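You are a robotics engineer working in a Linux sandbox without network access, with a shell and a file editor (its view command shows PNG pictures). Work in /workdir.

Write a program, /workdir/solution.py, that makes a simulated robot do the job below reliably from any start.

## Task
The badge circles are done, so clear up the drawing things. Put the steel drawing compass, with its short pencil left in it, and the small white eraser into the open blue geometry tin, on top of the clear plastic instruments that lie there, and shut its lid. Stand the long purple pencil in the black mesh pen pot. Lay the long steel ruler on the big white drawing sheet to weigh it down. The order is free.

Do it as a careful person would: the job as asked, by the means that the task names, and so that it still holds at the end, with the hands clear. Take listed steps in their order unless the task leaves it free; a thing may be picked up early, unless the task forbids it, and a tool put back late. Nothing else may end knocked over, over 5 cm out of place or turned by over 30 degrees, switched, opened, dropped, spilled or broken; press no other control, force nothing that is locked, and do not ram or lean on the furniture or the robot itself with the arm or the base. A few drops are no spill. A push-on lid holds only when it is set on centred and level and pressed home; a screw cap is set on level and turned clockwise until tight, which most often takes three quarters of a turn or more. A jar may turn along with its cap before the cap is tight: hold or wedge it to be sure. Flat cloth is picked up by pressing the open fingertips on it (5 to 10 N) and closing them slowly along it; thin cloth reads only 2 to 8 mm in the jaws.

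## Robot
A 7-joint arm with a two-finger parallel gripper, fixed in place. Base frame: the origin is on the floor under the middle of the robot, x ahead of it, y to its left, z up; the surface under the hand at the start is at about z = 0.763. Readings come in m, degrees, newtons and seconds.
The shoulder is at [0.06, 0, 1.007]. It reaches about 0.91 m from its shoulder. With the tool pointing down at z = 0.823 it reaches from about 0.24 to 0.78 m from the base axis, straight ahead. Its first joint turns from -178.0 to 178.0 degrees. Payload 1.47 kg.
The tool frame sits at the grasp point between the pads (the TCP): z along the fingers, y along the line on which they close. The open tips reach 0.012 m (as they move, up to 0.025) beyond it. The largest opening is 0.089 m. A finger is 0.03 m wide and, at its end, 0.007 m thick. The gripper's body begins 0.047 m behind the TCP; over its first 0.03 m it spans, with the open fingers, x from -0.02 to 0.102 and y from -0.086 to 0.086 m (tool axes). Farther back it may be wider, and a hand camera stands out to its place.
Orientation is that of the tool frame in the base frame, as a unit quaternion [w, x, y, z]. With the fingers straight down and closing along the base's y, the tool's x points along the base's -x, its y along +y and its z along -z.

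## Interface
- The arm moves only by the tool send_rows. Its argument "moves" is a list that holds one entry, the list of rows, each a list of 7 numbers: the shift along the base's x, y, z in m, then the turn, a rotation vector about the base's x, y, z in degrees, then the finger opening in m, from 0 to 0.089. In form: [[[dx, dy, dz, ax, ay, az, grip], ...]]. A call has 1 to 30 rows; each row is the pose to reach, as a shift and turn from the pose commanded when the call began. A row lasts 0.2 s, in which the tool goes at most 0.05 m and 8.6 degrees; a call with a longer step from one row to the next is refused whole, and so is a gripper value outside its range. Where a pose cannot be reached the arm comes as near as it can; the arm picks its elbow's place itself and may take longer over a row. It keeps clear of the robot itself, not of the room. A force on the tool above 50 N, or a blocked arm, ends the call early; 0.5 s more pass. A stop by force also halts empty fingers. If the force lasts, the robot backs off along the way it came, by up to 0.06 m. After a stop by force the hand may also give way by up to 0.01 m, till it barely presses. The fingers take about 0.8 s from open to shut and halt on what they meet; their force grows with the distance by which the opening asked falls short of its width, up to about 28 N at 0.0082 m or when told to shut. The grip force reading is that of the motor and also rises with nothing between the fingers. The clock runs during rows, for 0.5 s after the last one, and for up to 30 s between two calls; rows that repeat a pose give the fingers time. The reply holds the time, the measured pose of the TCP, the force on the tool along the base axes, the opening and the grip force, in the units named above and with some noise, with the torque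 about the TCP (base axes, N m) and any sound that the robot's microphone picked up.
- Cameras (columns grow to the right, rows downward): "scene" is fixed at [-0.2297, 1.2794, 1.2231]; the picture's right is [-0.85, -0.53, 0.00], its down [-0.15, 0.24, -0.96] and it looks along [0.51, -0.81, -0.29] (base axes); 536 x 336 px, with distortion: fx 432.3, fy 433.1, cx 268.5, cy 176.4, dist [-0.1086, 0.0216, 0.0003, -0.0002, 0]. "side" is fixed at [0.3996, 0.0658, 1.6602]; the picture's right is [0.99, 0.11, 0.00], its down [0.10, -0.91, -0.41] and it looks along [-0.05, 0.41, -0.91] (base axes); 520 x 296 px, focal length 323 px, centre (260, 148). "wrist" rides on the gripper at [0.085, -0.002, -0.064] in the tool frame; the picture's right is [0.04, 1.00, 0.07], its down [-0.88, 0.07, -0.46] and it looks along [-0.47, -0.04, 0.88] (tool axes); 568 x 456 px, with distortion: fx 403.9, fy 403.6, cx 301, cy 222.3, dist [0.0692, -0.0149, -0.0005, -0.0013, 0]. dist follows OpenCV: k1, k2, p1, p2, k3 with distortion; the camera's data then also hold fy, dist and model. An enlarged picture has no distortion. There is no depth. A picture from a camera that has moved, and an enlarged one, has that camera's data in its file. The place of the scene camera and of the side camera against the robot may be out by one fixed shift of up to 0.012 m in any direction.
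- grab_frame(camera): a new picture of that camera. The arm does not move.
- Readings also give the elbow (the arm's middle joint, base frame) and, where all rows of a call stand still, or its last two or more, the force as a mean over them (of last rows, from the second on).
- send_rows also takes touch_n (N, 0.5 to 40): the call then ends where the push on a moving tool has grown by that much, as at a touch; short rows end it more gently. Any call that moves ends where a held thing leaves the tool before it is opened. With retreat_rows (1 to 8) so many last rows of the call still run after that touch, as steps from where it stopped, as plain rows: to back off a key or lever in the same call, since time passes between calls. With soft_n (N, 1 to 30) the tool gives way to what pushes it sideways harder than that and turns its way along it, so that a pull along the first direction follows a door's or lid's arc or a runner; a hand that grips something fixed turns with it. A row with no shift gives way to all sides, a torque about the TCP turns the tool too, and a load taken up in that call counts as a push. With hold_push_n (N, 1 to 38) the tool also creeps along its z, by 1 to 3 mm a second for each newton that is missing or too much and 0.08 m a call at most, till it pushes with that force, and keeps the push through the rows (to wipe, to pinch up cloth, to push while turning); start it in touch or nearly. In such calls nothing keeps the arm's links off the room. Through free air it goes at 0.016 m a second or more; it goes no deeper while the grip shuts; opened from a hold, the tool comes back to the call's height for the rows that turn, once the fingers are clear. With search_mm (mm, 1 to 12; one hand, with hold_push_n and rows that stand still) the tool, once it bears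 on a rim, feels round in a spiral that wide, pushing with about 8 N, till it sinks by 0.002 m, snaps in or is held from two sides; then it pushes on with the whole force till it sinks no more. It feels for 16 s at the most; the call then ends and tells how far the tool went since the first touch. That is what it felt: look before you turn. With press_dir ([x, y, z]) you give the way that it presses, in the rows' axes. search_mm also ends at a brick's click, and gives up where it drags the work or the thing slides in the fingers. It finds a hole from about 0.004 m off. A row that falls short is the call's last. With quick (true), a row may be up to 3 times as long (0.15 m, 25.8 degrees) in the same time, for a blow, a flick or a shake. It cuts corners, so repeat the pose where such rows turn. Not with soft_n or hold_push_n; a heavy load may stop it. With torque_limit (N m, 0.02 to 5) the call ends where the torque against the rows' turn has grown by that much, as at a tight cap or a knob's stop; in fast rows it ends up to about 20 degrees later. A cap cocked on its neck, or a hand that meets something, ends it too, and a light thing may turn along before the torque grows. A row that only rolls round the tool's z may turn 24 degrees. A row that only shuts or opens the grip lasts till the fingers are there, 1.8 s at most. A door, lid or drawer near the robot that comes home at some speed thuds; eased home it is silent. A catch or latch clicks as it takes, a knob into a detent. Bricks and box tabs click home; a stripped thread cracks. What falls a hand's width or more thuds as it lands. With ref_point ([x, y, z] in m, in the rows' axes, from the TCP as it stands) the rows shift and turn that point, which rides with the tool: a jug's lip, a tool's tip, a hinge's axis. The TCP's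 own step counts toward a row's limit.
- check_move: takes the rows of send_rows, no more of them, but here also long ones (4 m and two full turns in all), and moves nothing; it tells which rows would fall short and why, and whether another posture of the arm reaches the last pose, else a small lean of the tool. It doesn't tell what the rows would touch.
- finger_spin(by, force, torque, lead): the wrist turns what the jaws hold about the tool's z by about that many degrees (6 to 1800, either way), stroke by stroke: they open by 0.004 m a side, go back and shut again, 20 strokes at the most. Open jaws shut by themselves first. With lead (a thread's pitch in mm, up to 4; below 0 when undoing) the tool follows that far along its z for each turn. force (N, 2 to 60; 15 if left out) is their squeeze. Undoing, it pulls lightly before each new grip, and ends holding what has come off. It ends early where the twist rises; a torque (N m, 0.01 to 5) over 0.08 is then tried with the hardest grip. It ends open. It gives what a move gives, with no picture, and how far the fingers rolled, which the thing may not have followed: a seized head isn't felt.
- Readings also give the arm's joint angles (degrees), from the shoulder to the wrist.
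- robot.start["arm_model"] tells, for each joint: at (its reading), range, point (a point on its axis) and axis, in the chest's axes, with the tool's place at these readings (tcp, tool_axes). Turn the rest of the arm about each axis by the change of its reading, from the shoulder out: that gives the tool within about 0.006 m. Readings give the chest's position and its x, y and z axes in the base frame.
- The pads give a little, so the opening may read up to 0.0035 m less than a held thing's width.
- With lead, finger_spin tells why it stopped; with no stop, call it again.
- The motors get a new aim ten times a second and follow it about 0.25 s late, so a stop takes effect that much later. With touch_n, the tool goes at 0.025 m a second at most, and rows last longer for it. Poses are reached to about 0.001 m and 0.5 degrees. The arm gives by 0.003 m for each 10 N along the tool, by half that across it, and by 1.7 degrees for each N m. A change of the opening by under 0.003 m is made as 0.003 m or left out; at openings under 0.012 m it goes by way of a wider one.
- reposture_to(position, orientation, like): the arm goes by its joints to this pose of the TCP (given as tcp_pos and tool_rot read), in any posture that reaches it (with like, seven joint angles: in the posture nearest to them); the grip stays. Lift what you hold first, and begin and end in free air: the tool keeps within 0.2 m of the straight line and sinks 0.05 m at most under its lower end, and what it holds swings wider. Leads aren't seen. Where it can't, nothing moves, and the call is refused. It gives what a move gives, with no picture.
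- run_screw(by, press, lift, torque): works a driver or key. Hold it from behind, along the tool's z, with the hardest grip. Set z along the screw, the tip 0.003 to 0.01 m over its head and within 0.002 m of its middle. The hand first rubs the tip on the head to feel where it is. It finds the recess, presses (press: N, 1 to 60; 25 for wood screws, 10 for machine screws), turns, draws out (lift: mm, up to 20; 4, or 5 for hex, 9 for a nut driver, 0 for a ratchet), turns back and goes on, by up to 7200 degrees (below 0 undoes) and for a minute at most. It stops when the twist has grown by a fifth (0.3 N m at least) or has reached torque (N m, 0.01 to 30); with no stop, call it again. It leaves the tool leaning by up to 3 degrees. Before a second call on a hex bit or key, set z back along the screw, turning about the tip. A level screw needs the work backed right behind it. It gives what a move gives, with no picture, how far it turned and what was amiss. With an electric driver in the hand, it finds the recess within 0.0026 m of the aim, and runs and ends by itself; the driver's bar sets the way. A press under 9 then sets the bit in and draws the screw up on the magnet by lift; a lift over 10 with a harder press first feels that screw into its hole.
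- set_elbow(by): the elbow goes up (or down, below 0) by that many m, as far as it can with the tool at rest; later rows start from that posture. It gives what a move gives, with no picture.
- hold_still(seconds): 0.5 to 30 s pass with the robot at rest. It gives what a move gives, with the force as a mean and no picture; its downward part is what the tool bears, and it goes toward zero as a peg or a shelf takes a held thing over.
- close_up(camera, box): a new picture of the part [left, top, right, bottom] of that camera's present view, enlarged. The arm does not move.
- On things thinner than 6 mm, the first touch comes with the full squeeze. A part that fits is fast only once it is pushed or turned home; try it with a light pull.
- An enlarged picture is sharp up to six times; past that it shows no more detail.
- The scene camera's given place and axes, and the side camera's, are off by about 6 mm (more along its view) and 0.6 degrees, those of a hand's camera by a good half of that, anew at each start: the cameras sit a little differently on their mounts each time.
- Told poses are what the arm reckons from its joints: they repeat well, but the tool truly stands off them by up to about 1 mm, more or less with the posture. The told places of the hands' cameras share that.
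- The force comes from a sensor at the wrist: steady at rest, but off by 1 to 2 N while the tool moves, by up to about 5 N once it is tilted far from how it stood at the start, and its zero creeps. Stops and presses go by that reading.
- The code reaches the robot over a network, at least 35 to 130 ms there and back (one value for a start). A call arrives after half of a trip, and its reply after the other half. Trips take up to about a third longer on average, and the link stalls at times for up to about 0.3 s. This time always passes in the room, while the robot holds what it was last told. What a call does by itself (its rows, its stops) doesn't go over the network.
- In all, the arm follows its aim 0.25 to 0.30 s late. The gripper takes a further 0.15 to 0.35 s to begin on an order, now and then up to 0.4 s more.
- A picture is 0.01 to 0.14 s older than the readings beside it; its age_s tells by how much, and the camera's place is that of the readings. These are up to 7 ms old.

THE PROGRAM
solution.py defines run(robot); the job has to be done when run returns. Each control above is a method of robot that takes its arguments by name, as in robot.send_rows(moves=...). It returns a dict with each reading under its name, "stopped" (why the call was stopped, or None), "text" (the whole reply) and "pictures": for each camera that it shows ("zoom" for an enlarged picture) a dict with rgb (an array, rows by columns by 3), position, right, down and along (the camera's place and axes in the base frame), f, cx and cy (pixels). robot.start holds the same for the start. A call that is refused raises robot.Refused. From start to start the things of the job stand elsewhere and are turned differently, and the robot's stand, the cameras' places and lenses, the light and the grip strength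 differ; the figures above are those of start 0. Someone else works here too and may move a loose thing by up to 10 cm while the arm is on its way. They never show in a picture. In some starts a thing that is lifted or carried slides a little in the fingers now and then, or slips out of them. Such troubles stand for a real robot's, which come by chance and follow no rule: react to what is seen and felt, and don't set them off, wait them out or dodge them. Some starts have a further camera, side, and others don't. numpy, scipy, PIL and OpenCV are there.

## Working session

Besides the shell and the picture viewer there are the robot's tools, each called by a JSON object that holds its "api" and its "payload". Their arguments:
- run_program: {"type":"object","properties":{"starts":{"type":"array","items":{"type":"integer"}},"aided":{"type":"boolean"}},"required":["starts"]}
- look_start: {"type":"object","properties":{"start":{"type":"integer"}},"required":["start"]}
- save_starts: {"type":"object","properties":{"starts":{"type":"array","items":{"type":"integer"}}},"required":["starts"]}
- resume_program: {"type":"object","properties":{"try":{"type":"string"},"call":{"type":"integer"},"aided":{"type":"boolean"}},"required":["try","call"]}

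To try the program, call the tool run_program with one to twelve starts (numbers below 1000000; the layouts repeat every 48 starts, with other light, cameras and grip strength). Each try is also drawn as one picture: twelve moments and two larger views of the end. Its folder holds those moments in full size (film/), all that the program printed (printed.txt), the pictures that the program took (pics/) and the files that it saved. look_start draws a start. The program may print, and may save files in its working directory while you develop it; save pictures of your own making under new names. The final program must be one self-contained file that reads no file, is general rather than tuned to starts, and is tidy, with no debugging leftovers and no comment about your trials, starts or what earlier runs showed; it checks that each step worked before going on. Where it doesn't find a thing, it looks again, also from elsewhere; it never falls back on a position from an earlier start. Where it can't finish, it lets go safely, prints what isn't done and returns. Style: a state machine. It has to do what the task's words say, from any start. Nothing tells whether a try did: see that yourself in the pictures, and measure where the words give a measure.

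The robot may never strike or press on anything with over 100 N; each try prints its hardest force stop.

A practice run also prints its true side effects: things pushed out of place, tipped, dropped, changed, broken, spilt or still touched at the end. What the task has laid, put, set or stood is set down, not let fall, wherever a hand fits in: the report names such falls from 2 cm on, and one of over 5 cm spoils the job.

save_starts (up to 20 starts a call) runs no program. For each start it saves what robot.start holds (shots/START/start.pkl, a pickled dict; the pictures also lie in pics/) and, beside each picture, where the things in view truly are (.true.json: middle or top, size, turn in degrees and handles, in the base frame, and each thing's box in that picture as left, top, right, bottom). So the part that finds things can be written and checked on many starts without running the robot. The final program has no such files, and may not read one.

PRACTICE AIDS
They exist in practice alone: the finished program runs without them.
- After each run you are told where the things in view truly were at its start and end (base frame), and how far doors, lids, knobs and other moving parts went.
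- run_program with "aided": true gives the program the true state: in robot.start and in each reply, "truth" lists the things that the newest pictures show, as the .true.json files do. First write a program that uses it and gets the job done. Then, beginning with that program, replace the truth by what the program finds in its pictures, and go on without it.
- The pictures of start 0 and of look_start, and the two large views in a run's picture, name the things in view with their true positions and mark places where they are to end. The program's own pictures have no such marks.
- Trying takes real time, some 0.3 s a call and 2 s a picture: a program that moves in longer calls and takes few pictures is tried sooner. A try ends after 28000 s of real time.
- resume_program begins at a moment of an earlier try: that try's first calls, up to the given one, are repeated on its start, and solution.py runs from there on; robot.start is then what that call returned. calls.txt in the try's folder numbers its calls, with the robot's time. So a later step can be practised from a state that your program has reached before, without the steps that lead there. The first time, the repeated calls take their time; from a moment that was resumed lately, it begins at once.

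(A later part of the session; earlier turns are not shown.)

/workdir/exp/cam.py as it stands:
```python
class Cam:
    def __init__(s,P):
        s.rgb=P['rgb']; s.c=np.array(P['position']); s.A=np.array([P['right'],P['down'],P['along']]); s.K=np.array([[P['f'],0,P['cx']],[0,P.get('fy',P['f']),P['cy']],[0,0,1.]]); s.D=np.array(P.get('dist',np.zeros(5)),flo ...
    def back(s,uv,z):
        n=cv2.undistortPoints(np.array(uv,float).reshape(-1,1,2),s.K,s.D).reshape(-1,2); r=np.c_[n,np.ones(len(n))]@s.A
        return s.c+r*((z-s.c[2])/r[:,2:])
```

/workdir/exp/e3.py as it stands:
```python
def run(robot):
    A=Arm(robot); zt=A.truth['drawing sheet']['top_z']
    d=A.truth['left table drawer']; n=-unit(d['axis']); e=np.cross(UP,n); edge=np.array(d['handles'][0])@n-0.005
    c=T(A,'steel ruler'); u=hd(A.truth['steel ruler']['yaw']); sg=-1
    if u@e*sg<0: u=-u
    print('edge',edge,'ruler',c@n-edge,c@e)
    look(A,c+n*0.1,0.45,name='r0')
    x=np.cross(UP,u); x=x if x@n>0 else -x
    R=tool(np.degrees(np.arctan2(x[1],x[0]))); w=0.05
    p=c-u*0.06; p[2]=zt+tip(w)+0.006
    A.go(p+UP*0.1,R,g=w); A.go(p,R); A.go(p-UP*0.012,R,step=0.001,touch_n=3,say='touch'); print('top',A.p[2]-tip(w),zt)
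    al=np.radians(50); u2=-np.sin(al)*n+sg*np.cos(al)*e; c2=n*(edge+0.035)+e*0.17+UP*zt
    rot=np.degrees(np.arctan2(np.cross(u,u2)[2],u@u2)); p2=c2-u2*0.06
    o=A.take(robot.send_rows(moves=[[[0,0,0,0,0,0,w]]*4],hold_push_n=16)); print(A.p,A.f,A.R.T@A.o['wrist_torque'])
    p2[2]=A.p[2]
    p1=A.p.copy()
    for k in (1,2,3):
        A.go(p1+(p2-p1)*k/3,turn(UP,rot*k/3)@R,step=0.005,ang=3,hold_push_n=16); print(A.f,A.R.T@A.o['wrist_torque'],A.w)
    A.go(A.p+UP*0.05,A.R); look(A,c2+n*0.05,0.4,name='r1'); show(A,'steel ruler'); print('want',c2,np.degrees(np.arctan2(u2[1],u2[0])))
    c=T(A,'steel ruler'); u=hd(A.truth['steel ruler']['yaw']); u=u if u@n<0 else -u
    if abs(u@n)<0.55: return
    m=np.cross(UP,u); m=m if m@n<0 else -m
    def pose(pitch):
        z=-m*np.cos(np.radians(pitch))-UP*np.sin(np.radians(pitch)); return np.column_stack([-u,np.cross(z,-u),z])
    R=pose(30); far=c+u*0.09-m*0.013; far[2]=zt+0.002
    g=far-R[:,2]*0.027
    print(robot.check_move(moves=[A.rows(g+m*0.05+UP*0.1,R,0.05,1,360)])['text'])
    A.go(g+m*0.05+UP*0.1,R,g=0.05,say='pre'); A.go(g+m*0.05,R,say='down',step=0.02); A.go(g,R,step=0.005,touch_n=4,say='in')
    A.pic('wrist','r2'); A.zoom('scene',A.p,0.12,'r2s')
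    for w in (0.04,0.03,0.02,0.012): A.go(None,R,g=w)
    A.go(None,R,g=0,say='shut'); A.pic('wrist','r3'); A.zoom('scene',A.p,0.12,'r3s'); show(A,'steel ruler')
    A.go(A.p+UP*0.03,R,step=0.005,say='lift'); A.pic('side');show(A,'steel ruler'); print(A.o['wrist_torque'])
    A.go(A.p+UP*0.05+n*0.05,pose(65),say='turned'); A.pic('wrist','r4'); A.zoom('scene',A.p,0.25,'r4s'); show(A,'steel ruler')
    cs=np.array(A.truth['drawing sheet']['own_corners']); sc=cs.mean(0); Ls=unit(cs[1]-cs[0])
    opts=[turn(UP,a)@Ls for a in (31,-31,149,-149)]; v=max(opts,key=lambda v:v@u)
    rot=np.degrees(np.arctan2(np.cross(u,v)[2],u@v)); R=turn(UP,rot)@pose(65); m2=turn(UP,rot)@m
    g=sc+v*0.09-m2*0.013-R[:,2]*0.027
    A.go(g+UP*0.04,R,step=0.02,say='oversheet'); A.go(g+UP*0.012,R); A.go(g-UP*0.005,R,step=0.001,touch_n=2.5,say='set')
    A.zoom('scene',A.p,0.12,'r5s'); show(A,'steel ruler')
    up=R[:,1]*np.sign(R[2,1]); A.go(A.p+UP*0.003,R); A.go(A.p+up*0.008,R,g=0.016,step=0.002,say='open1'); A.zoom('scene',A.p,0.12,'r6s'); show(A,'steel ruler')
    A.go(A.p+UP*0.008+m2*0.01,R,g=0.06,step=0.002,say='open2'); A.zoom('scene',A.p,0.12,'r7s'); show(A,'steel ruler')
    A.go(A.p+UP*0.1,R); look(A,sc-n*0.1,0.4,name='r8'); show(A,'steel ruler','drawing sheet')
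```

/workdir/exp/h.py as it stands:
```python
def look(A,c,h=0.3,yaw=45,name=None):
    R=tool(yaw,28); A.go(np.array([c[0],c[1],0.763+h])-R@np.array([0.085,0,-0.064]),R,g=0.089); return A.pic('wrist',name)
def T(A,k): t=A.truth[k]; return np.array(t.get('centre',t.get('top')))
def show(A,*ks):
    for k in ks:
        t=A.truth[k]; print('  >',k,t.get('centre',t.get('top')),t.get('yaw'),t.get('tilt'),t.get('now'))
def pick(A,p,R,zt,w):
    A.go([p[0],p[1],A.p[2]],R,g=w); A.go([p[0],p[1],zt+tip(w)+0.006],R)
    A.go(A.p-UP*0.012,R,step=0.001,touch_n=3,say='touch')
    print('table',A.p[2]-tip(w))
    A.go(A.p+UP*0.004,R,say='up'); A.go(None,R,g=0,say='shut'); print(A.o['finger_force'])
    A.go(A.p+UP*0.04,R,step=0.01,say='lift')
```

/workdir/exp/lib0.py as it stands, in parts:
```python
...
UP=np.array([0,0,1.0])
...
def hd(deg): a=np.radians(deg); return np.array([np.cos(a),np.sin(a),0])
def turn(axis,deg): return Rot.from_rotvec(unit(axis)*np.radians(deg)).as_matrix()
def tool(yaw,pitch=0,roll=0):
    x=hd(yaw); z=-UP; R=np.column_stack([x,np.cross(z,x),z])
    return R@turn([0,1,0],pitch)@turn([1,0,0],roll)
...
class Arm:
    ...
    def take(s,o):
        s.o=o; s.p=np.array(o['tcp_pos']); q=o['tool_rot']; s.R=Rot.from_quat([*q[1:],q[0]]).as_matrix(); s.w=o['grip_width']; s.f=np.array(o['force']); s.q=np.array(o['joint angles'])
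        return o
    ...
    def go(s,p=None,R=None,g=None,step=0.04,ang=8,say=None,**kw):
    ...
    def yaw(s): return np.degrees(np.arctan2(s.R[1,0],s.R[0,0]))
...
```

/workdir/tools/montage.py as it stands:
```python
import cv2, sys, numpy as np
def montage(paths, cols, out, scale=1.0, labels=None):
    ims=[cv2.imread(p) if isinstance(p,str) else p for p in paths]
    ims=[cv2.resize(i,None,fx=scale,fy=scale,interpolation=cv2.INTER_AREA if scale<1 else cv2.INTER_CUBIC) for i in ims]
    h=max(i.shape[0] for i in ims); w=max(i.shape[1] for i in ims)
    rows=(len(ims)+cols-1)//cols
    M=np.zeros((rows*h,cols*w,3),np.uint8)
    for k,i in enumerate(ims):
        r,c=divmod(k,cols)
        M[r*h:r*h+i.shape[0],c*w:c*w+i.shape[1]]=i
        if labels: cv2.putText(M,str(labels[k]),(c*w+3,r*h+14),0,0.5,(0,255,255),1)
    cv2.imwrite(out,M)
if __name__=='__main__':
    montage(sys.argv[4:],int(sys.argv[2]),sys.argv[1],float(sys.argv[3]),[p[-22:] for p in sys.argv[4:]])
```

{"api": "run_program", "payload": {"starts": [29], "aided": true}}

```text
start 29: the program ran to its end; ended at 20 s after 12 calls; force stops 0; side effects: none; picture: runs/008_start29/film.png
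truly, at the start (base frame, m): drawing compass middle [0.528, 0.419, 0.774], turned -54.0 degrees; geometry tin inside top [0.537, 0.142, 0.77], turned 121.0 degrees; eraser middle [0.641, 0.176, 0.774], turned -103.0 degrees; geometry tin lid middle [0.486, 0.111, 0.836], turned to 105.3 degrees (shut 0.0, open 115.0); long pencil middle [0.355, 0.36, 0.772], turned 78.0 degrees; pen pot top [0.113, 0.642, 0.772], turned 56.0 degrees; steel ruler middle [0.151, 0.348, 0.769], turned 134.0 degrees; drawing sheet middle [0.391, 0.611, 0.769], its own corners [[0.215, 0.659, 0.769], [0.404, 0.43, 0.769], [0.566, 0.564, 0.769], [0.377, 0.793, 0.769]], 100% lying open; pen pot middle [0.113, 0.642, 0.817], turned 56.0 degrees; left table drawer middle [0.259, 0.486, 0.674], slid to 0.0 (shut 0.0, open 0.3)
truly, at the end (base frame, m): drawing compass middle [0.528, 0.419, 0.774], turned -54.0 degrees; geometry tin inside top [0.537, 0.142, 0.77], turned 121.0 degrees; eraser middle [0.641, 0.176, 0.774], turned -103.0 degrees; geometry tin lid middle [0.486, 0.111, 0.836], turned to 105.3 degrees (shut 0.0, open 115.0); long pencil middle [0.355, 0.36, 0.772], turned 78.0 degrees; pen pot top [0.113, 0.642, 0.772], turned 56.0 degrees; steel ruler middle [0.164, 0.357, 0.769], turned 129.0 degrees; drawing sheet middle [0.391, 0.611, 0.769], its own corners [[0.215, 0.659, 0.769], [0.404, 0.43, 0.769], [0.566, 0.564, 0.769], [0.377, 0.793, 0.769]], 100% lying open; pen pot middle [0.113, 0.642, 0.817], turned 56.0 degrees; left table drawer middle [0.259, 0.486, 0.674], slid to 0.0 (shut 0.0, open 0.3)
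truly, parts that move: geometry tin lid turns from 0 (shut) to 115 (open) degrees: 105.3 at the start, 105.3 to 105.3 on the way, 105.3 at the end; left table drawer slides from 0 (shut) to 300 (open) mm: 0 at the start, 0 to 0 on the way, 0 at the end; compass head turns from 0 (shut) to 48 (open) degrees: 11.8 at the start, 11.8 to 11.8 on the way, 11.8 at the end; compass needle leg turns from 6 (shut) to 90 (open) degrees: 23.6 at the start, 23.6 to 23.6 on the way, 23.6 at the end; compass clamp nut turns from 0 (shut) to 180 (open) degrees: 0 at the start, 0 to 0 on the way, 0 at the end
edge 0.3071166517958047 ruler 0.03613959668195588 0.16149349176042313
touch t 9.6 p [0.1099 0.3913 0.792 ] err [0.0006 0.0001 0.0064] f [ 0.  -0.1  0.4] w 0.0499 q [ 49.5   5.9  32.6 144.4  -6.   30.8  43.3] stop stopped in row 8: the force on the tool changed by as much as was asked; the commanded pos
top 0.7693787115323085 0.769
[0.1097 0.3932 0.7916] [-2.8 -5.5 19.2] [-0.1865 -0.1524  0.02  ]
None t 13.6 p [0.1217 0.4003 0.7922] err [-0.0026  0.0005  0.0006] f [-0.4  0.   0.8] w 0.0499 q [ 50.5   7.6  30.  142.2  -6.9  31.4  58. ] stop stopped in row 6: the held thing left the tool; the commanded pose is now the measured one
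[-0.4  0.   0.8] [-0.0142  0.0264  0.    ] 0.0499
[-3.5 -2.1 13.8] [-0.1454 -0.1743 -0.0487] 0.0481
None t 17.1 p [0.1392 0.4099 0.7922] err [-0.0144 -0.0031  0.0006] f [-1.7 -0.4  4. ] w 0.0468 q [ 52.2   9.4  26.2 139.7  -7.6  31.9  78.1] stop stopped in row 3: the held thing left the tool; the commanded pose is now the measured one
[-1.7 -0.4  4. ] [-0.1436  0.0238  0.0102] 0.0468
  > steel ruler [0.164, 0.357, 0.769] 129.0 0 None
want [0.1445 0.3536 0.769 ] -98.65222278030633
```

```bash
cd /workdir; cd $(ls -d runs/* | tail -1); cut -c1-210 printed.txt | head -20;  python3 ../../tools/montage.py ../../tmp/m.png 4 0.75 r1.png r2.png r2s.png r3.png r3s.png r4.png r4s.png r5s.png r6s.png r7s.png r8.png
```

```text
edge 0.3071166517958047 ruler 0.03613959668195588 0.16149349176042313
touch t 9.6 p [0.1099 0.3913 0.792 ] err [0.0006 0.0001 0.0064] f [ 0.  -0.1  0.4] w 0.0499 q [ 49.5   5.9  32.6 144.4  -6.   30.8  43.3] stop stopped in row 8: the force on the tool changed by as much as was a
top 0.7693787115323085 0.769
[0.1097 0.3932 0.7916] [-2.8 -5.5 19.2] [-0.1865 -0.1524  0.02  ]
None t 13.6 p [0.1217 0.4003 0.7922] err [-0.0026  0.0005  0.0006] f [-0.4  0.   0.8] w 0.0499 q [ 50.5   7.6  30.  142.2  -6.9  31.4  58. ] stop stopped in row 6: the held thing left the tool; the commanded po
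[-0.4  0.   0.8] [-0.0142  0.0264  0.    ] 0.0499
[-3.5 -2.1 13.8] [-0.1454 -0.1743 -0.0487] 0.0481
None t 17.1 p [0.1392 0.4099 0.7922] err [-0.0144 -0.0031  0.0006] f [-1.7 -0.4  4. ] w 0.0468 q [ 52.2   9.4  26.2 139.7  -7.6  31.9  78.1] stop stopped in row 3: the held thing left the tool; the commanded po
[-1.7 -0.4  4. ] [-0.1436  0.0238  0.0102] 0.0468
  > steel ruler [0.164, 0.357, 0.769] 129.0 0 None
want [0.1445 0.3536 0.769 ] -98.65222278030633[ WARN:0@0.011] global loadsave.cpp:275 findDecoder imread_('r2.png'): can't open/read file: check file path/integrity
[ WARN:0@0.011] global loadsave.cpp:275 findDecoder imread_('r2s.png'): can't open/read file: check file path/integrity
[ WARN:0@0.011] global loadsave.cpp:275 findDecoder imread_('r3.png'): can't open/read file: check file path/integrity
[ WARN:0@0.011] global loadsave.cpp:275 findDecoder imread_('r3s.png'): can't open/read file: check file path/integrity
[ WARN:0@0.011] global loadsave.cpp:275 findDecoder imread_('r4.png'): can't open/read file: check file path/integrity
[ WARN:0@0.011] global loadsave.cpp:275 findDecoder imread_('r4s.png'): can't open/read file: check file path/integrity
[ WARN:0@0.011] global loadsave.cpp:275 findDecoder imread_('r5s.png'): can't open/read file: check file path/integrity
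[ WARN:0@0.011] global loadsave.cpp:275 findDecoder imread_('r6s.png'): can't open/read file: check file path/integrity
[ WARN:0@0.011] global loadsave.cpp:275 findDecoder imread_('r7s.png'): can't open/read file: check file path/integrity
[ WARN:0@0.011] global loadsave.cpp:275 findDecoder imread_('r8.png'): can't open/read file: check file path/integrity
Traceback (most recent call last):
  File "/workdir/runs/008_start29/../../tools/montage.py", line 14, in <module>
    montage(sys.argv[4:],int(sys.argv[2]),sys.argv[1],float(sys.argv[3]),[p[-22:] for p in sys.argv[4:]])
    ~~~~~~~^^^^^^^^^^^^^^^^^^^^^^^^^^^^^^^^^^^^^^^^^^^^^^^^^^^^^^^^^^^^^^^^^^^^^^^^^^^^^^^^^^^^^^^^^^^^^^
  File "/workdir/runs/008_start29/../../tools/montage.py", line 4, in montage
    ims=[cv2.resize(i,None,fx=scale,fy=scale,interpolation=cv2.INTER_AREA if scale<1 else cv2.INTER_CUBIC) for i in ims]
         ~~~~~~~~~~^^^^^^^^^^^^^^^^^^^^^^^^^^^^^^^^^^^^^^^^^^^^^^^^^^^^^^^^^^^^^^^^^^^^^^^^^^^^^^^^^^^^^^^
cv2.error: OpenCV(4.12.0) /io/opencv/modules/imgproc/src/resize.cpp:4208: error: (-215:Assertion failed) !ssize.empty() in function 'resize'
```

View /workdir/tmp/m.png

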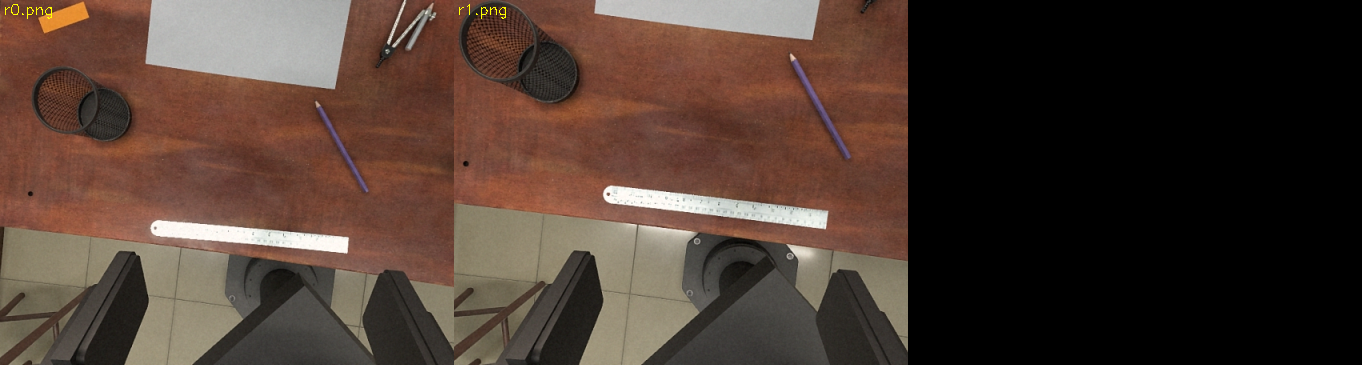

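```bash
cd /workdir && python3 - <<'EOF'
s=open('/workdir/exp/e3.py').read()
a=s.index("    o=A.take(robot.send_rows(moves=[[[0,0,0,0,0,0,w]]*4]"); b=s.index("    A.go(A.p+UP*0.05,A.R); look")
s=s[:a]+"""    def send(rows):
        o=A.take(robot.send_rows(moves=[[[float(v) for v in r] for r in rows]])); print(A.p,A.yaw(),A.f,A.R.T@o['wrist_torque'],(o['stopped'] or '')[:50])
    send([[0,0,-0.0035,0,0,0,w]]*2)
    B=c+u*0.155; r=A.p-B; r[2]=0
    send([[*(turn(UP,rot*k/25)@r-r),0,0,rot*k/25,w] for k in range(1,26)])
    d=p2-A.p; d[2]=0
    send([[*(d*k/15),0,0,0,w] for k in range(1,16)])
"""+s[b:]
s=s.replace("; w=0.05\n","; w=0.0\n")
open('/workdir/exp/e3.py','w').write(s)
EOF
sed -i 's/    ims=\[cv2.resize/    ims=[i if i is not None else np.zeros((8,8,3),np.uint8) for i in ims]\n    ims=[cv2.resize/' tools/montage.py
cat exp/lib0.py exp/h.py exp/e3.py > solution.py && python3 -m py_compile solution.py
```

```text
(no output)
```

{"api": "run_program", "payload": {"starts": [29], "aided": true}}

```text
start 29: the program ran to its end; ended at 61 s after 47 calls; force stops 0; side effects: none; picture: runs/009_start29/film.png
truly, at the start (base frame, m): drawing compass middle [0.528, 0.419, 0.774], turned -54.0 degrees; geometry tin inside top [0.537, 0.142, 0.77], turned 121.0 degrees; eraser middle [0.641, 0.176, 0.774], turned -103.0 degrees; geometry tin lid middle [0.486, 0.111, 0.836], turned to 105.3 degrees (shut 0.0, open 115.0); long pencil middle [0.355, 0.36, 0.772], turned 78.0 degrees; pen pot top [0.113, 0.642, 0.772], turned 56.0 degrees; steel ruler middle [0.151, 0.348, 0.769], turned 134.0 degrees; drawing sheet middle [0.391, 0.611, 0.769], its own corners [[0.215, 0.659, 0.769], [0.404, 0.43, 0.769], [0.566, 0.564, 0.769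], [0.377, 0.793, 0.769]], 100% lying open; pen pot middle [0.113, 0.642, 0.817], turned 56.0 degrees; left table drawer middle [0.259, 0.486, 0.674], slid to 0.0 (shut 0.0, open 0.3)
truly, at the end (base frame, m): drawing compass middle [0.528, 0.419, 0.774], turned -54.0 degrees; geometry tin inside top [0.537, 0.142, 0.77], turned 121.0 degrees; eraser middle [0.641, 0.176, 0.774], turned -103.0 degrees; geometry tin lid middle [0.486, 0.111, 0.836], turned to 105.3 degrees (shut 0.0, open 115.0); long pencil middle [0.355, 0.36, 0.772], turned 78.0 degrees; pen pot top [0.113, 0.642, 0.772], turned 56.0 degrees; steel ruler middle [0.153, 0.355, 0.769], turned 95.0 degrees; drawing sheet middle [0.378, 0.61, 0.769], its own corners [[0.203, 0.66, 0.769], [0.389, 0.429, 0.769], [0.552, 0.56, 0.769], [0.366, 0.792, 0.769]], 100% lying open; pen pot middle [0.113, 0.642, 0.817], turned 56.0 degrees; compass head middle [0.488, 0.419, 0.774], turned to 11.8 degrees (shut 0.0, open 48.0); compass needle leg middle [0.522, 0.439, 0.772], turned to 23.6 degrees (shut 6.0, open 90.0); left table drawer middle [0.259, 0.486, 0.674], slid to 0.0 (shut 0.0, open 0.3); short pencil middle [0.546, 0.416, 0.774], turned 22.0 degrees; compass clamp nut middle [0.564, 0.414, 0.774], turned to 0.0 degrees (shut 0.0, open 180.0); paper offcut middle [0.169, 0.792, 0.769], its own corners [[0.13, 0.796, 0.769], [0.198, 0.766, 0.769], [0.208, 0.788, 0.769], [0.14, 0.818, 0.769]], 100% lying open; paper offcut middle [0.25, 0.843, 0.769], its own corners [[0.24, 0.874, 0.769], [0.231, 0.817, 0.769], [0.261, 0.812, 0.769], [0.27, 0.87, 0.769]], 100% lying open
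truly, parts that move: geometry tin lid turns from 0 (shut) to 115 (open) degrees: 105.3 at the start, 105.3 to 105.3 on the way, 105.3 at the end; left table drawer slides from 0 (shut) to 300 (open) mm: 0 at the start, 0 to 0 on the way, 0 at the end; compass head turns from 0 (shut) to 48 (open) degrees: 11.8 at the start, 11.8 to 11.8 on the way, 11.8 at the end; compass needle leg turns from 6 (shut) to 90 (open) degrees: 23.6 at the start, 23.6 to 23.6 on the way, 23.6 at the end; compass clamp nut turns from 0 (shut) to 180 (open) degrees: 0 at the start, 0 to 0 on the way, 0 at the end
as asked; the commanded pos
top 0.7692413601349979 0.769
[0.1102 0.3921 0.7935] 44.04973708202651 [-0.4 -2.3  7.2] [-0.0153 -0.0706 -0.0197] 
[0.2918 0.4498 0.7937] -8.832314012662595 [-1.9  0.3  4.5] [-0.0007  0.0607 -0.0202] 
[0.1555 0.4134 0.7932] -9.061308361235561 [1.5 0.2 4.9] [0.0525 0.012  0.02  ] 
  > steel ruler [0.154, 0.355, 0.769] 91.0 0 None
want [0.1445 0.3536 0.769 ] -98.65222278030633
would fall short: row 1 (row 1: the arm would meet the robot's body; short by 0.035 m and 12.0 degrees; another posture of the arm reaches the last pose)
pre t 27.1 p [0.1045 0.2793 0.9149] err [0.0093 0.0153 0.0304] f [ 0.4 -0.1 -0.4] w 0.0497 q [175.2 -30.3 -53.7 151.5 -59.2  98.1  71.6] stop 
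down t 27.9 p [0.1038 0.2782 0.9114] err [0.0086 0.0142 0.1269] f [ 0.  -0.1 -0.4] w 0.0497 q [175.4 -29.7 -54.1 151.6 -59.   97.4  71.4] stop 
in t 33.2 p [0.1391 0.2676 0.8038] err [-0.0061  0.0028  0.0193] f [-0.1  0.6  1. ] w 0.0497 q [147.8   5.9 -36.1 157.3 -59.   63.6  71.2] stop 
shut t 40.5 p [0.1391 0.2673 0.8035] err [0. 0. 0.] f [ 0.   0.2 -0.8] w 0.0 q [132.5   6.6 -20.  156.5 -59.6  65.8  71.3] stop 
  > steel ruler [0.153, 0.355, 0.769] 95.0 0 None
lift t 42.7 p [0.1394 0.2667 0.8328] err [ 0.0003 -0.0006 -0.0007] f [ 0.2 -0.1 -0.8] w 0.0 q [132.2  -1.2 -19.2 157.8 -58.8  70.9  67.7] stop 
  > steel ruler [0.153, 0.355, 0.769] 95.0 0 None
[0.03, -0.11, 0.01]
turned t 44.3 p [0.1772 0.3001 0.8829] err [0.0003 0.0004 0.0001] f [-0.2  0.1  0.1] w 0.0 q [121.7 -30.4 -38.1 155.9 -51.7  60.   27.7] stop 
  > steel ruler [0.153, 0.355, 0.769] 95.0 0 None
oversheet t 48.4 p [0.4047 0.5229 0.8337] err [-0.0007  0.0002  0.0002] f [ 0.1 -0.1  0.1] w 0.0 q [ 91.9  35.6 -34.7 104.9  -2.4  30.6 -31.4] stop 
set t 53.2 p [0.4056 0.5229 0.7931] err [0.0002 0.0002 0.0046] f [-0.2 -0.1  1.1] w 0.0 q [ 91.   40.2 -33.6 106.   -0.1  24.6 -31.8] stop stopped in row 16: the force on the tool changed by as much as was asked; the commanded po
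  > steel ruler [0.153, 0.355, 0.769] 95.0 0 None
open1 t 55.7 p [0.4123 0.5232 0.7993] err [-0.0003 -0.0006 -0.0005] f [0.2 0.2 0. ] w 0.0161 q [ 89.8  40.  -33.2 104.4  -0.1  26.6 -32.8] stop 
  > steel ruler [0.153, 0.355, 0.769] 95.0 0 None
open2 t 57.8 p [0.4022 0.5225 0.8075] err [-0.0002  0.0008  0.0002] f [0.3 0.3 0.4] w 0.0595 q [ 91.9  38.3 -34.4 106.3  -1.1  26.5 -31.4] stop 
  > steel ruler [0.153, 0.355, 0.769] 95.0 0 None
  > steel ruler [0.153, 0.355, 0.769] 95.0 0 None
  > drawing sheet [0.378, 0.61, 0.769] None None None
```

```bash
cd /workdir; cd $(ls -d runs/* | tail -1); cut -c1-210 printed.txt | head -14;  python3 ../../tools/montage.py ../../tmp/m.png 4 0.75 r1.png r2.png r2s.png r3.png r3s.png r4.png r4s.png r5s.png r6s.png r7s.png r8.png 2>/dev/null
```

```text
edge 0.3071166517958047 ruler 0.03613959668195588 0.16149349176042313
touch t 9.7 p [0.1102 0.3913 0.7935] err [0.0009 0.0001 0.0062] f [ 0.1 -0.2  0.4] w 0.0 q [ 49.4   5.6  32.6 144.4  -5.5  30.9  42.7] stop stopped in row 9: the force on the tool changed by as much as was aske
top 0.7692413601349979 0.769
[0.1102 0.3921 0.7935] 44.04973708202651 [-0.4 -2.3  7.2] [-0.0153 -0.0706 -0.0197] 
[0.2918 0.4498 0.7937] -8.832314012662595 [-1.9  0.3  4.5] [-0.0007  0.0607 -0.0202] 
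[0.1555 0.4134 0.7932] -9.061308361235561 [1.5 0.2 4.9] [0.0525 0.012  0.02  ] 
  > steel ruler [0.154, 0.355, 0.769] 91.0 0 None
want [0.1445 0.3536 0.769 ] -98.65222278030633
would fall short: row 1 (row 1: the arm would meet the robot's body; short by 0.035 m and 12.0 degrees; another posture of the arm reaches the last pose)
pre t 27.1 p [0.1045 0.2793 0.9149] err [0.0093 0.0153 0.0304] f [ 0.4 -0.1 -0.4] w 0.0497 q [175.2 -30.3 -53.7 151.5 -59.2  98.1  71.6] stop 
down t 27.9 p [0.1038 0.2782 0.9114] err [0.0086 0.0142 0.1269] f [ 0.  -0.1 -0.4] w 0.0497 q [175.4 -29.7 -54.1 151.6 -59.   97.4  71.4] stop 
in t 33.2 p [0.1391 0.2676 0.8038] err [-0.0061  0.0028  0.0193] f [-0.1  0.6  1. ] w 0.0497 q [147.8   5.9 -36.1 157.3 -59.   63.6  71.2] stop 
shut t 40.5 p [0.1391 0.2673 0.8035] err [0. 0. 0.] f [ 0.   0.2 -0.8] w 0.0 q [132.5   6.6 -20.  156.5 -59.6  65.8  71.3] stop 
  > steel ruler [0.153, 0.355, 0.769] 95.0 0 None
```

View /workdir/tmp/m.png

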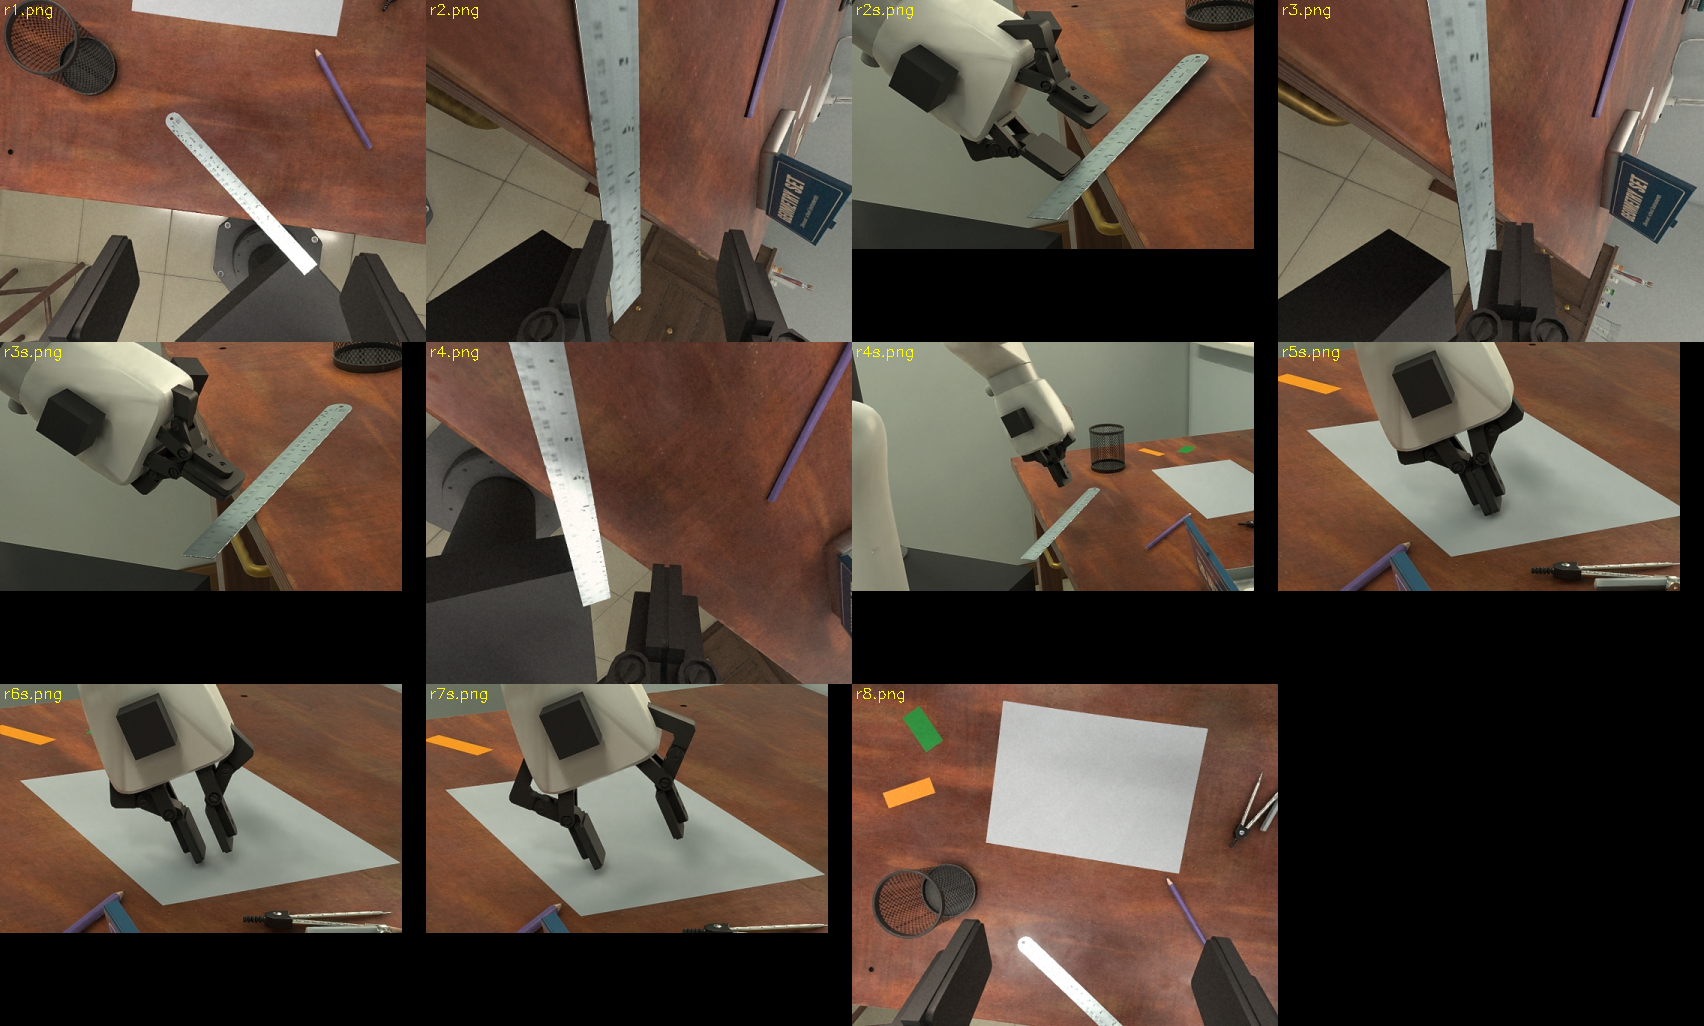

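```bash
cd /workdir
cat > tmp/t.py <<'EOF'
import json
exec(open('exp/lib0.py').read()); exec(open('exp/cam.py').read())
def C(p):
    P=json.load(open(p)); P['rgb']=None; return Cam(P)
print(C('shots/7/pics/000_side.json').back([[406,120],[322,128],[418,136],[355,68]],0.74))
print(C('shots/9/pics/000_side.json').back([[315,15],[268,87],[360,23],[187,13],[238,30]],0.74))
EOF
python3 tmp/t.py
cat > exp/e5.py <<'EOF'
def run(robot):
    A=Arm(robot); zt=0.755; n=hd(45); e=np.cross(UP,n)
    look(A,n*0.42,0.4)
    for edge in (0.30,):
     for pitch in (30,40):
      for sg in (-1,1):
        for al in (40,55,70,90):
          line=''
          for e0 in np.arange(-0.4,0.41,0.1):
            if sg*(e0+0.04)>0.15: line+='  .   '; continue
            a=np.radians(al); m=-np.cos(a)*n-sg*np.sin(a)*e; u=-np.sin(a)*n+sg*np.cos(a)*e
            z=-m*np.cos(np.radians(pitch))-UP*np.sin(np.radians(pitch))
            far=n*(edge-0.025)+e*e0+UP*zt; g=far-z*0.025
            x=-u; R=np.column_stack([x,np.cross(z,x),z])
            R1=tool(np.degrees(np.arctan2(x[1],x[0])))
            rows=[A.rows(p,Q,0.04,9,360)[0] for p,Q in ((g+n*0.08+UP*0.08,R1),(g+m*0.035+UP*0.04,R),(g+m*0.035,R),(g,R))]
            t=robot.check_move(moves=[rows])['text']
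            line+=(' OK   ' if 'every' in t else ' '+t.split('row')[1].strip(' s')[0]+('body' if 'body' in t else 'j'+t.split('joint ')[1][0]+'  ' if 'joint ' in t else '?   '))
            if '?' in line[-5:]: print(t)
          print(edge,pitch,sg,al,line)
EOF
cat exp/lib0.py exp/h.py exp/e5.py > solution.py && python3 -m py_compile solution.py
```

```text
[[-0.0883  0.1852  0.74  ]
 [ 0.1715  0.236   0.74  ]
 [-0.1216  0.2368  0.74  ]
 [ 0.0683  0.0071  0.74  ]]
[[-0.099   0.1565  0.74  ]
 [ 0.1911  0.1951  0.74  ]
 [-0.1588  0.2828  0.74  ]
 [ 0.1378 -0.1615  0.74  ]
 [ 0.0905  0.0034  0.74  ]]
```

{"api": "run_program", "payload": {"starts": [10]}}

```text
start 10: the program ran to its end; ended at 12 s after 98 calls; force stops 0; side effects: none; picture: runs/010_start10/film.png
truly, at the start (base frame, m): drawing compass middle [0.566, 0.385, 0.756], turned -30.0 degrees; geometry tin inside top [0.528, 0.143, 0.752], turned 97.0 degrees; eraser middle [0.765, 0.235, 0.756], turned 76.0 degrees; geometry tin lid middle [0.469, 0.136, 0.818], turned to 105.3 degrees (shut 0.0, open 115.0); long pencil middle [0.405, 0.347, 0.754], turned -89.0 degrees; pen pot top [0.198, 0.561, 0.754], turned -48.0 degrees; steel ruler middle [0.283, 0.24, 0.751], turned -54.0 degrees; drawing sheet middle [0.414, 0.595, 0.751], its own corners [[0.238, 0.64, 0.751], [0.431, 0.414, 0.751], [0.59, 0.551, 0.751], [0.397, 0.776, 0.751]], 100% lying open; protractor middle [0.533, 0.105, 0.753], turned 99.0 degrees; geometry tin middle [0.528, 0.143, 0.761], turned 97.0 degrees; set square middle [0.521, 0.196, 0.753], turned 97.0 degrees
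truly, at the end (base frame, m): drawing compass middle [0.566, 0.385, 0.756], turned -30.0 degrees; geometry tin inside top [0.528, 0.143, 0.752], turned 97.0 degrees; eraser middle [0.765, 0.235, 0.756], turned 76.0 degrees; geometry tin lid middle [0.469, 0.136, 0.818], turned to 105.3 degrees (shut 0.0, open 115.0); long pencil middle [0.405, 0.347, 0.754], turned -89.0 degrees; pen pot top [0.198, 0.561, 0.754], turned -48.0 degrees; steel ruler middle [0.283, 0.24, 0.751], turned -54.0 degrees; drawing sheet middle [0.414, 0.595, 0.751], its own corners [[0.238, 0.64, 0.751], [0.431, 0.414, 0.751], [0.59, 0.551, 0.751], [0.397, 0.776, 0.751]], 100% lying open; pen pot middle [0.198, 0.561, 0.799], turned -48.0 degrees; compass head middle [0.529, 0.37, 0.756], turned to 11.8 degrees (shut 0.0, open 48.0); set square middle [0.521, 0.196, 0.753], turned 97.0 degrees; geometry tin middle [0.528, 0.143, 0.761], turned 97.0 degrees; protractor middle [0.533, 0.105, 0.753], turned 99.0 degrees; compass needle leg middle [0.552, 0.402, 0.754], turned to 23.6 degrees (shut 6.0, open 90.0)
truly, parts that move: geometry tin lid turns from 0 (shut) to 115 (open) degrees: 105.3 at the start, 105.3 to 105.3 on the way, 105.3 at the end; compass head turns from 0 (shut) to 48 (open) degrees: 11.8 at the start, 11.8 to 11.8 on the way, 11.8 at the end; compass needle leg turns from 6 (shut) to 90 (open) degrees: 23.6 at the start, 23.6 to 23.6 on the way, 23.6 at the end
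0.3 30 -1 40   .     .     .    2j4   2body 2body OK    OK    2body
0.3 30 -1 55   .     .     .    2body 2body OK    OK    OK    2body
0.3 30 -1 70   .     .     .    3body 3body OK    OK    OK    2body
would fall short: row 2, 3, 4 (row 2: the arm is stretched; short by 0.027 m and 17.0 degrees; no clear posture reaches the last pose from here; it does with the tool turned by [21.0, 21.0, 0.0] degrees about the base axes)
0.3 30 -1 90   .     .     .    3body 4body OK    OK    OK    2?   
0.3 30 1 40  OK    OK    OK    OK    2j4   2j4    .     .     .   
0.3 30 1 55  OK    OK    OK    OK    OK    2j4    .     .     .   
0.3 30 1 70  OK    OK    OK    OK    OK    3body  .     .     .   
0.3 30 1 90  OK    OK    OK    OK    OK    3body  .     .     .   
0.3 40 -1 40   .     .     .    2j4   2body 2body OK    OK    OK   
0.3 40 -1 55   .     .     .    2j4   3body OK    OK    OK    OK   
0.3 40 -1 70   .     .     .    4body 3body OK    OK    OK    OK   
would fall short: row 2, 3 (row 2: the arm is stretched; short by 0.013 m and 7.0 degrees; another posture of the arm reaches the last pose)
0.3 40 -1 90   .     .     .    OK    4body OK    OK    OK    2?   
0.3 40 1 40  OK    OK    OK    OK    2j4   2j4    .     .     .   
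0.3 40 1 55  OK    OK    OK    OK    4body 2body  .     .     .   
0.3 40 1 70  OK    OK    OK    OK    OK    3body  .     .     .   
0.3 40 1 90  OK    OK    OK    OK    OK    4body  .     .     .
```

```bash
cd /workdir && python3 - <<'EOF'
s=open('/workdir/exp/e3.py').read()
s=s.replace("e*0.17+UP*zt","e*0.26+UP*zt").replace("al=np.radians(50)","al=np.radians(60)").replace("u*0.06;","u*0.10;").replace("u2*0.06","u2*0.10").replace("-0.0035","-0.005")
s=s.replace("A.go(g+m*0.05+UP*0.1,R,g=0.05,say='pre'); A.go(g+m*0.05,R,say='down',step=0.02)","A.go(g+n*0.08+UP*0.08,tool(np.degrees(np.arctan2(-u[1],-u[0]))),g=0.045); A.go(g+m*0.04+UP*0.04,R,say='pre'); A.go(g+m*0.04,R,say='down',step=0.02)")
s=s.replace("for w in (0.04,0.03,0.02,0.012): A.go(None,R,g=w)","for w in (0.03,0.02,0.012): A.go(None,R,g=w,say='w')")
s=s.replace("R=pose(30); far=c+u*0.09","R=pose(32); far=c+u*0.085").replace("sc+v*0.09","sc+v*0.085")
open('/workdir/exp/e3.py','w').write(s)
EOF
cat exp/lib0.py exp/h.py exp/e3.py > solution.py && python3 -m py_compile solution.py
```

```text
(no output)
```

{"api": "run_program", "payload": {"starts": [29], "aided": true}}

```text
start 29: the program ran to its end; ended at 56 s after 47 calls; force stops 0; side effects: none; picture: runs/011_start29/film.png
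truly, at the start (base frame, m): drawing compass middle [0.528, 0.419, 0.774], turned -54.0 degrees; geometry tin inside top [0.537, 0.142, 0.77], turned 121.0 degrees; eraser middle [0.641, 0.176, 0.774], turned -103.0 degrees; geometry tin lid middle [0.486, 0.111, 0.836], turned to 105.3 degrees (shut 0.0, open 115.0); long pencil middle [0.355, 0.36, 0.772], turned 78.0 degrees; pen pot top [0.113, 0.642, 0.772], turned 56.0 degrees; steel ruler middle [0.151, 0.348, 0.769], turned 134.0 degrees; drawing sheet middle [0.391, 0.611, 0.769], its own corners [[0.215, 0.659, 0.769], [0.404, 0.43, 0.769], [0.566, 0.564, 0.769], [0.377, 0.793, 0.769]], 100% lying open; pen pot middle [0.113, 0.642, 0.817], turned 56.0 degrees; left table drawer middle [0.259, 0.486, 0.674], slid to 0.0 (shut 0.0, open 0.3)
truly, at the end (base frame, m): drawing compass middle [0.528, 0.419, 0.774], turned -54.0 degrees; geometry tin inside top [0.537, 0.142, 0.77], turned 121.0 degrees; eraser middle [0.641, 0.176, 0.774], turned -103.0 degrees; geometry tin lid middle [0.486, 0.111, 0.836], turned to 105.3 degrees (shut 0.0, open 115.0); long pencil middle [0.355, 0.36, 0.772], turned 78.0 degrees; pen pot top [0.113, 0.642, 0.772], turned 56.0 degrees; steel ruler middle [0.429, 0.631, 0.769], turned 110.0 degrees; drawing sheet middle [0.413, 0.627, 0.769], its own corners [[0.233, 0.649, 0.769], [0.453, 0.449, 0.769], [0.594, 0.605, 0.769], [0.374, 0.804, 0.769]], 100% lying open; pen pot middle [0.113, 0.642, 0.817], turned 56.0 degrees; compass head middle [0.488, 0.419, 0.774], turned to 11.8 degrees (shut 0.0, open 48.0); compass needle leg middle [0.522, 0.439, 0.772], turned to 23.6 degrees (shut 6.0, open 90.0); short pencil middle [0.546, 0.416, 0.774], turned 22.0 degrees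; left table drawer middle [0.259, 0.486, 0.674], slid to 0.0 (shut 0.0, open 0.3); compass clamp nut middle [0.564, 0.414, 0.774], turned to 0.0 degrees (shut 0.0, open 180.0); paper offcut middle [0.169, 0.792, 0.769], its own corners [[0.13, 0.796, 0.769], [0.198, 0.766, 0.769], [0.208, 0.788, 0.769], [0.14, 0.818, 0.769]], 100% lying open; paper offcut middle [0.25, 0.843, 0.769], its own corners [[0.24, 0.874, 0.769], [0.231, 0.817, 0.769], [0.261, 0.812, 0.769], [0.27, 0.87, 0.769]], 100% lying open
truly, parts that move: geometry tin lid turns from 0 (shut) to 115 (open) degrees: 105.3 at the start, 105.3 to 105.3 on the way, 105.3 at the end; left table drawer slides from 0 (shut) to 300 (open) mm: 0 at the start, 0 to 0 on the way, 0 at the end; compass head turns from 0 (shut) to 48 (open) degrees: 11.8 at the start, 11.8 to 11.8 on the way, 11.8 at the end; compass needle leg turns from 6 (shut) to 90 (open) degrees: 23.6 at the start, 23.6 to 23.6 on the way, 23.6 at the end; compass clamp nut turns from 0 (shut) to 180 (open) degrees: 0 at the start, 0 to 0 on the way, 0 at the end
short by 0.069 m and 21.0 degrees; another posture of the arm reaches the last pose)
pre t 27.6 p [0.0267 0.3481 0.8262] err [-0.0003  0.0005  0.0009] f [ 0.2  0.1 -1. ] w 0.0455 q [101.1  24.   20.2 123.1 -43.3  88.1  71.1] stop 
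down t 28.8 p [0.0273 0.3471 0.7844] err [ 0.0003 -0.0005 -0.0009] f [ 0.2 -0.5 -1. ] w 0.0455 q [101.3  30.3  19.2 122.  -45.2  85.   74.5] stop 
in t 30.9 p [0.0659 0.3381 0.7857] err [0.0001 0.0002 0.0004] f [-0.3 -0.1 -0.9] w 0.0455 q [ 97.9  26.4  17.9 128.1 -47.8  81.2  73.5] stop 
w t 32.4 p [0.0658 0.338  0.7857] err [-0.0001 -0.0001  0.    ] f [-0.2  0.  -1.1] w 0.0296 q [ 97.9  26.4  17.9 128.1 -47.7  81.2  73.5] stop 
w t 33.8 p [0.0657 0.338  0.7856] err [-0.0001  0.     -0.0001] f [ 0.   0.1 -0.9] w 0.0195 q [ 98.1  26.4  17.9 128.3 -48.   81.2  74.4] stop 
w t 35.1 p [0.0657 0.3379 0.7856] err [ 0.     -0.0001  0.    ] f [ 0.  -0.2 -1. ] w 0.0117 q [ 97.9  26.2  18.  128.4 -48.1  81.   73.5] stop 
shut t 36.4 p [0.0663 0.3379 0.7872] err [0.0006 0.     0.0016] f [ 1.  -1.2  4.1] w 0.0008 q [ 98.   26.4  17.9 128.  -47.8  81.7  73.7] stop 
  > steel ruler [0.105, 0.416, 0.777] 78.0 30 None
lift t 38.6 p [0.0654 0.3377 0.8152] err [-0.0009 -0.0002 -0.002 ] f [-0.1  0.1 -1.5] w 0.0008 q [ 97.2  21.3  19.1 129.3 -46.   83.1  70.7] stop 
  > steel ruler [0.104, 0.416, 0.804] 78.0 32 None
[-0.07, -0.13, 0.01]
turned t 40.4 p [0.1032 0.3711 0.8653] err [0.0003 0.0004 0.0001] f [-0.1  0.2 -0.5] w 0.0008 q [ 81.5  -3.4  13.8 139.5 -27.9  55.7  37.5] stop 
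  > steel ruler [0.133, 0.452, 0.847] 77.0 65 None
oversheet t 45.3 p [0.4408 0.5461 0.8334] err [ 0.0003  0.0001 -0.0001] f [-0.2  0.1 -0.6] w 0.0008 q [ 56.   35.6   2.8  96.2 -34.1  33.5 -22.3] stop 
set t 47.5 p [0.4403 0.5459 0.8047] err [-0.0002 -0.0001  0.0162] f [-0.3  0.2  0.1] w 0.0008 q [ 56.4  38.6   1.9  96.1 -35.4  31.  -20.5] stop stopped in row 3: the force on the tool changed by as much as was asked; the commanded pos
  > steel ruler [0.425, 0.63, 0.785] 107.0 65 None
open1 t 49.9 p [0.4475 0.5478 0.811 ] err [0.0003 0.0001 0.    ] f [0.1 0.1 0.1] w 0.0161 q [ 56.   38.7   2.   94.9 -35.2  31.5 -21.3] stop 
  > steel ruler [0.429, 0.631, 0.769] 110.0 0 None
open2 t 52.0 p [0.4376 0.5449 0.8193] err [-0.0003 -0.      0.0003] f [ 0.2 -0.1  0.1] w 0.0603 q [ 56.   36.5   2.6  97.1 -34.8  31.8 -21.1] stop 
  > steel ruler [0.429, 0.631, 0.769] 110.0 0 None
  > steel ruler [0.429, 0.631, 0.769] 110.0 0 None
  > drawing sheet [0.413, 0.627, 0.769] None None None
```

```bash
cd /workdir; cd $(ls -d runs/* | tail -1); cut -c1-170 printed.txt | head -15;  python3 ../../tools/montage.py ../../tmp/m.png 4 0.75 r1.png r2.png r2s.png r3.png r3s.png r4.png r4s.png r5s.png r6s.png r7s.png r8.png 2>/dev/null
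```

```text
edge 0.3071166517958047 ruler 0.03613959668195588 0.16149349176042313
touch t 10.0 p [0.0819 0.4197 0.7936] err [ 0.0004 -0.0002  0.0063] f [-0.2  0.1  0.6] w 0.0 q [ 51.3  10.7  35.  138.8 -11.1  33.   51. ] stop stopped in row 9: the forc
top 0.7693413601349979 0.769
[0.0818 0.4204 0.7934] 44.15588327577488 [-0.4 -3.8 11.7] [-0.0931 -0.0764  0.01  ] 
[0.34   0.4799 0.7935] -18.528884116551502 [-2.3  0.1  7. ] [ 0.0063 -0.0129 -0.0399] 
[0.1204 0.5153 0.7936] -18.755591963116135 [ 2.8 -0.6  7.1] [ 0.0035  0.041  -0.0202] 
  > steel ruler [0.096, 0.418, 0.769] 76.0 0 None
want [0.0851 0.4212 0.769 ] -108.65222278030633
would fall short: row 1 (row 1: the arm would meet the robot's body; short by 0.069 m and 21.0 degrees; another posture of the arm reaches the last pose)
pre t 27.6 p [0.0267 0.3481 0.8262] err [-0.0003  0.0005  0.0009] f [ 0.2  0.1 -1. ] w 0.0455 q [101.1  24.   20.2 123.1 -43.3  88.1  71.1] stop 
down t 28.8 p [0.0273 0.3471 0.7844] err [ 0.0003 -0.0005 -0.0009] f [ 0.2 -0.5 -1. ] w 0.0455 q [101.3  30.3  19.2 122.  -45.2  85.   74.5] stop 
in t 30.9 p [0.0659 0.3381 0.7857] err [0.0001 0.0002 0.0004] f [-0.3 -0.1 -0.9] w 0.0455 q [ 97.9  26.4  17.9 128.1 -47.8  81.2  73.5] stop 
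w t 32.4 p [0.0658 0.338  0.7857] err [-0.0001 -0.0001  0.    ] f [-0.2  0.  -1.1] w 0.0296 q [ 97.9  26.4  17.9 128.1 -47.7  81.2  73.5] stop 
w t 33.8 p [0.0657 0.338  0.7856] err [-0.0001  0.     -0.0001] f [ 0.   0.1 -0.9] w 0.0195 q [ 98.1  26.4  17.9 128.3 -48.   81.2  74.4] stop 
w t 35.1 p [0.0657 0.3379 0.7856] err [ 0.     -0.0001  0.    ] f [ 0.  -0.2 -1. ] w 0.0117 q [ 97.9  26.2  18.  128.4 -48.1  81.   73.5] stop 
```

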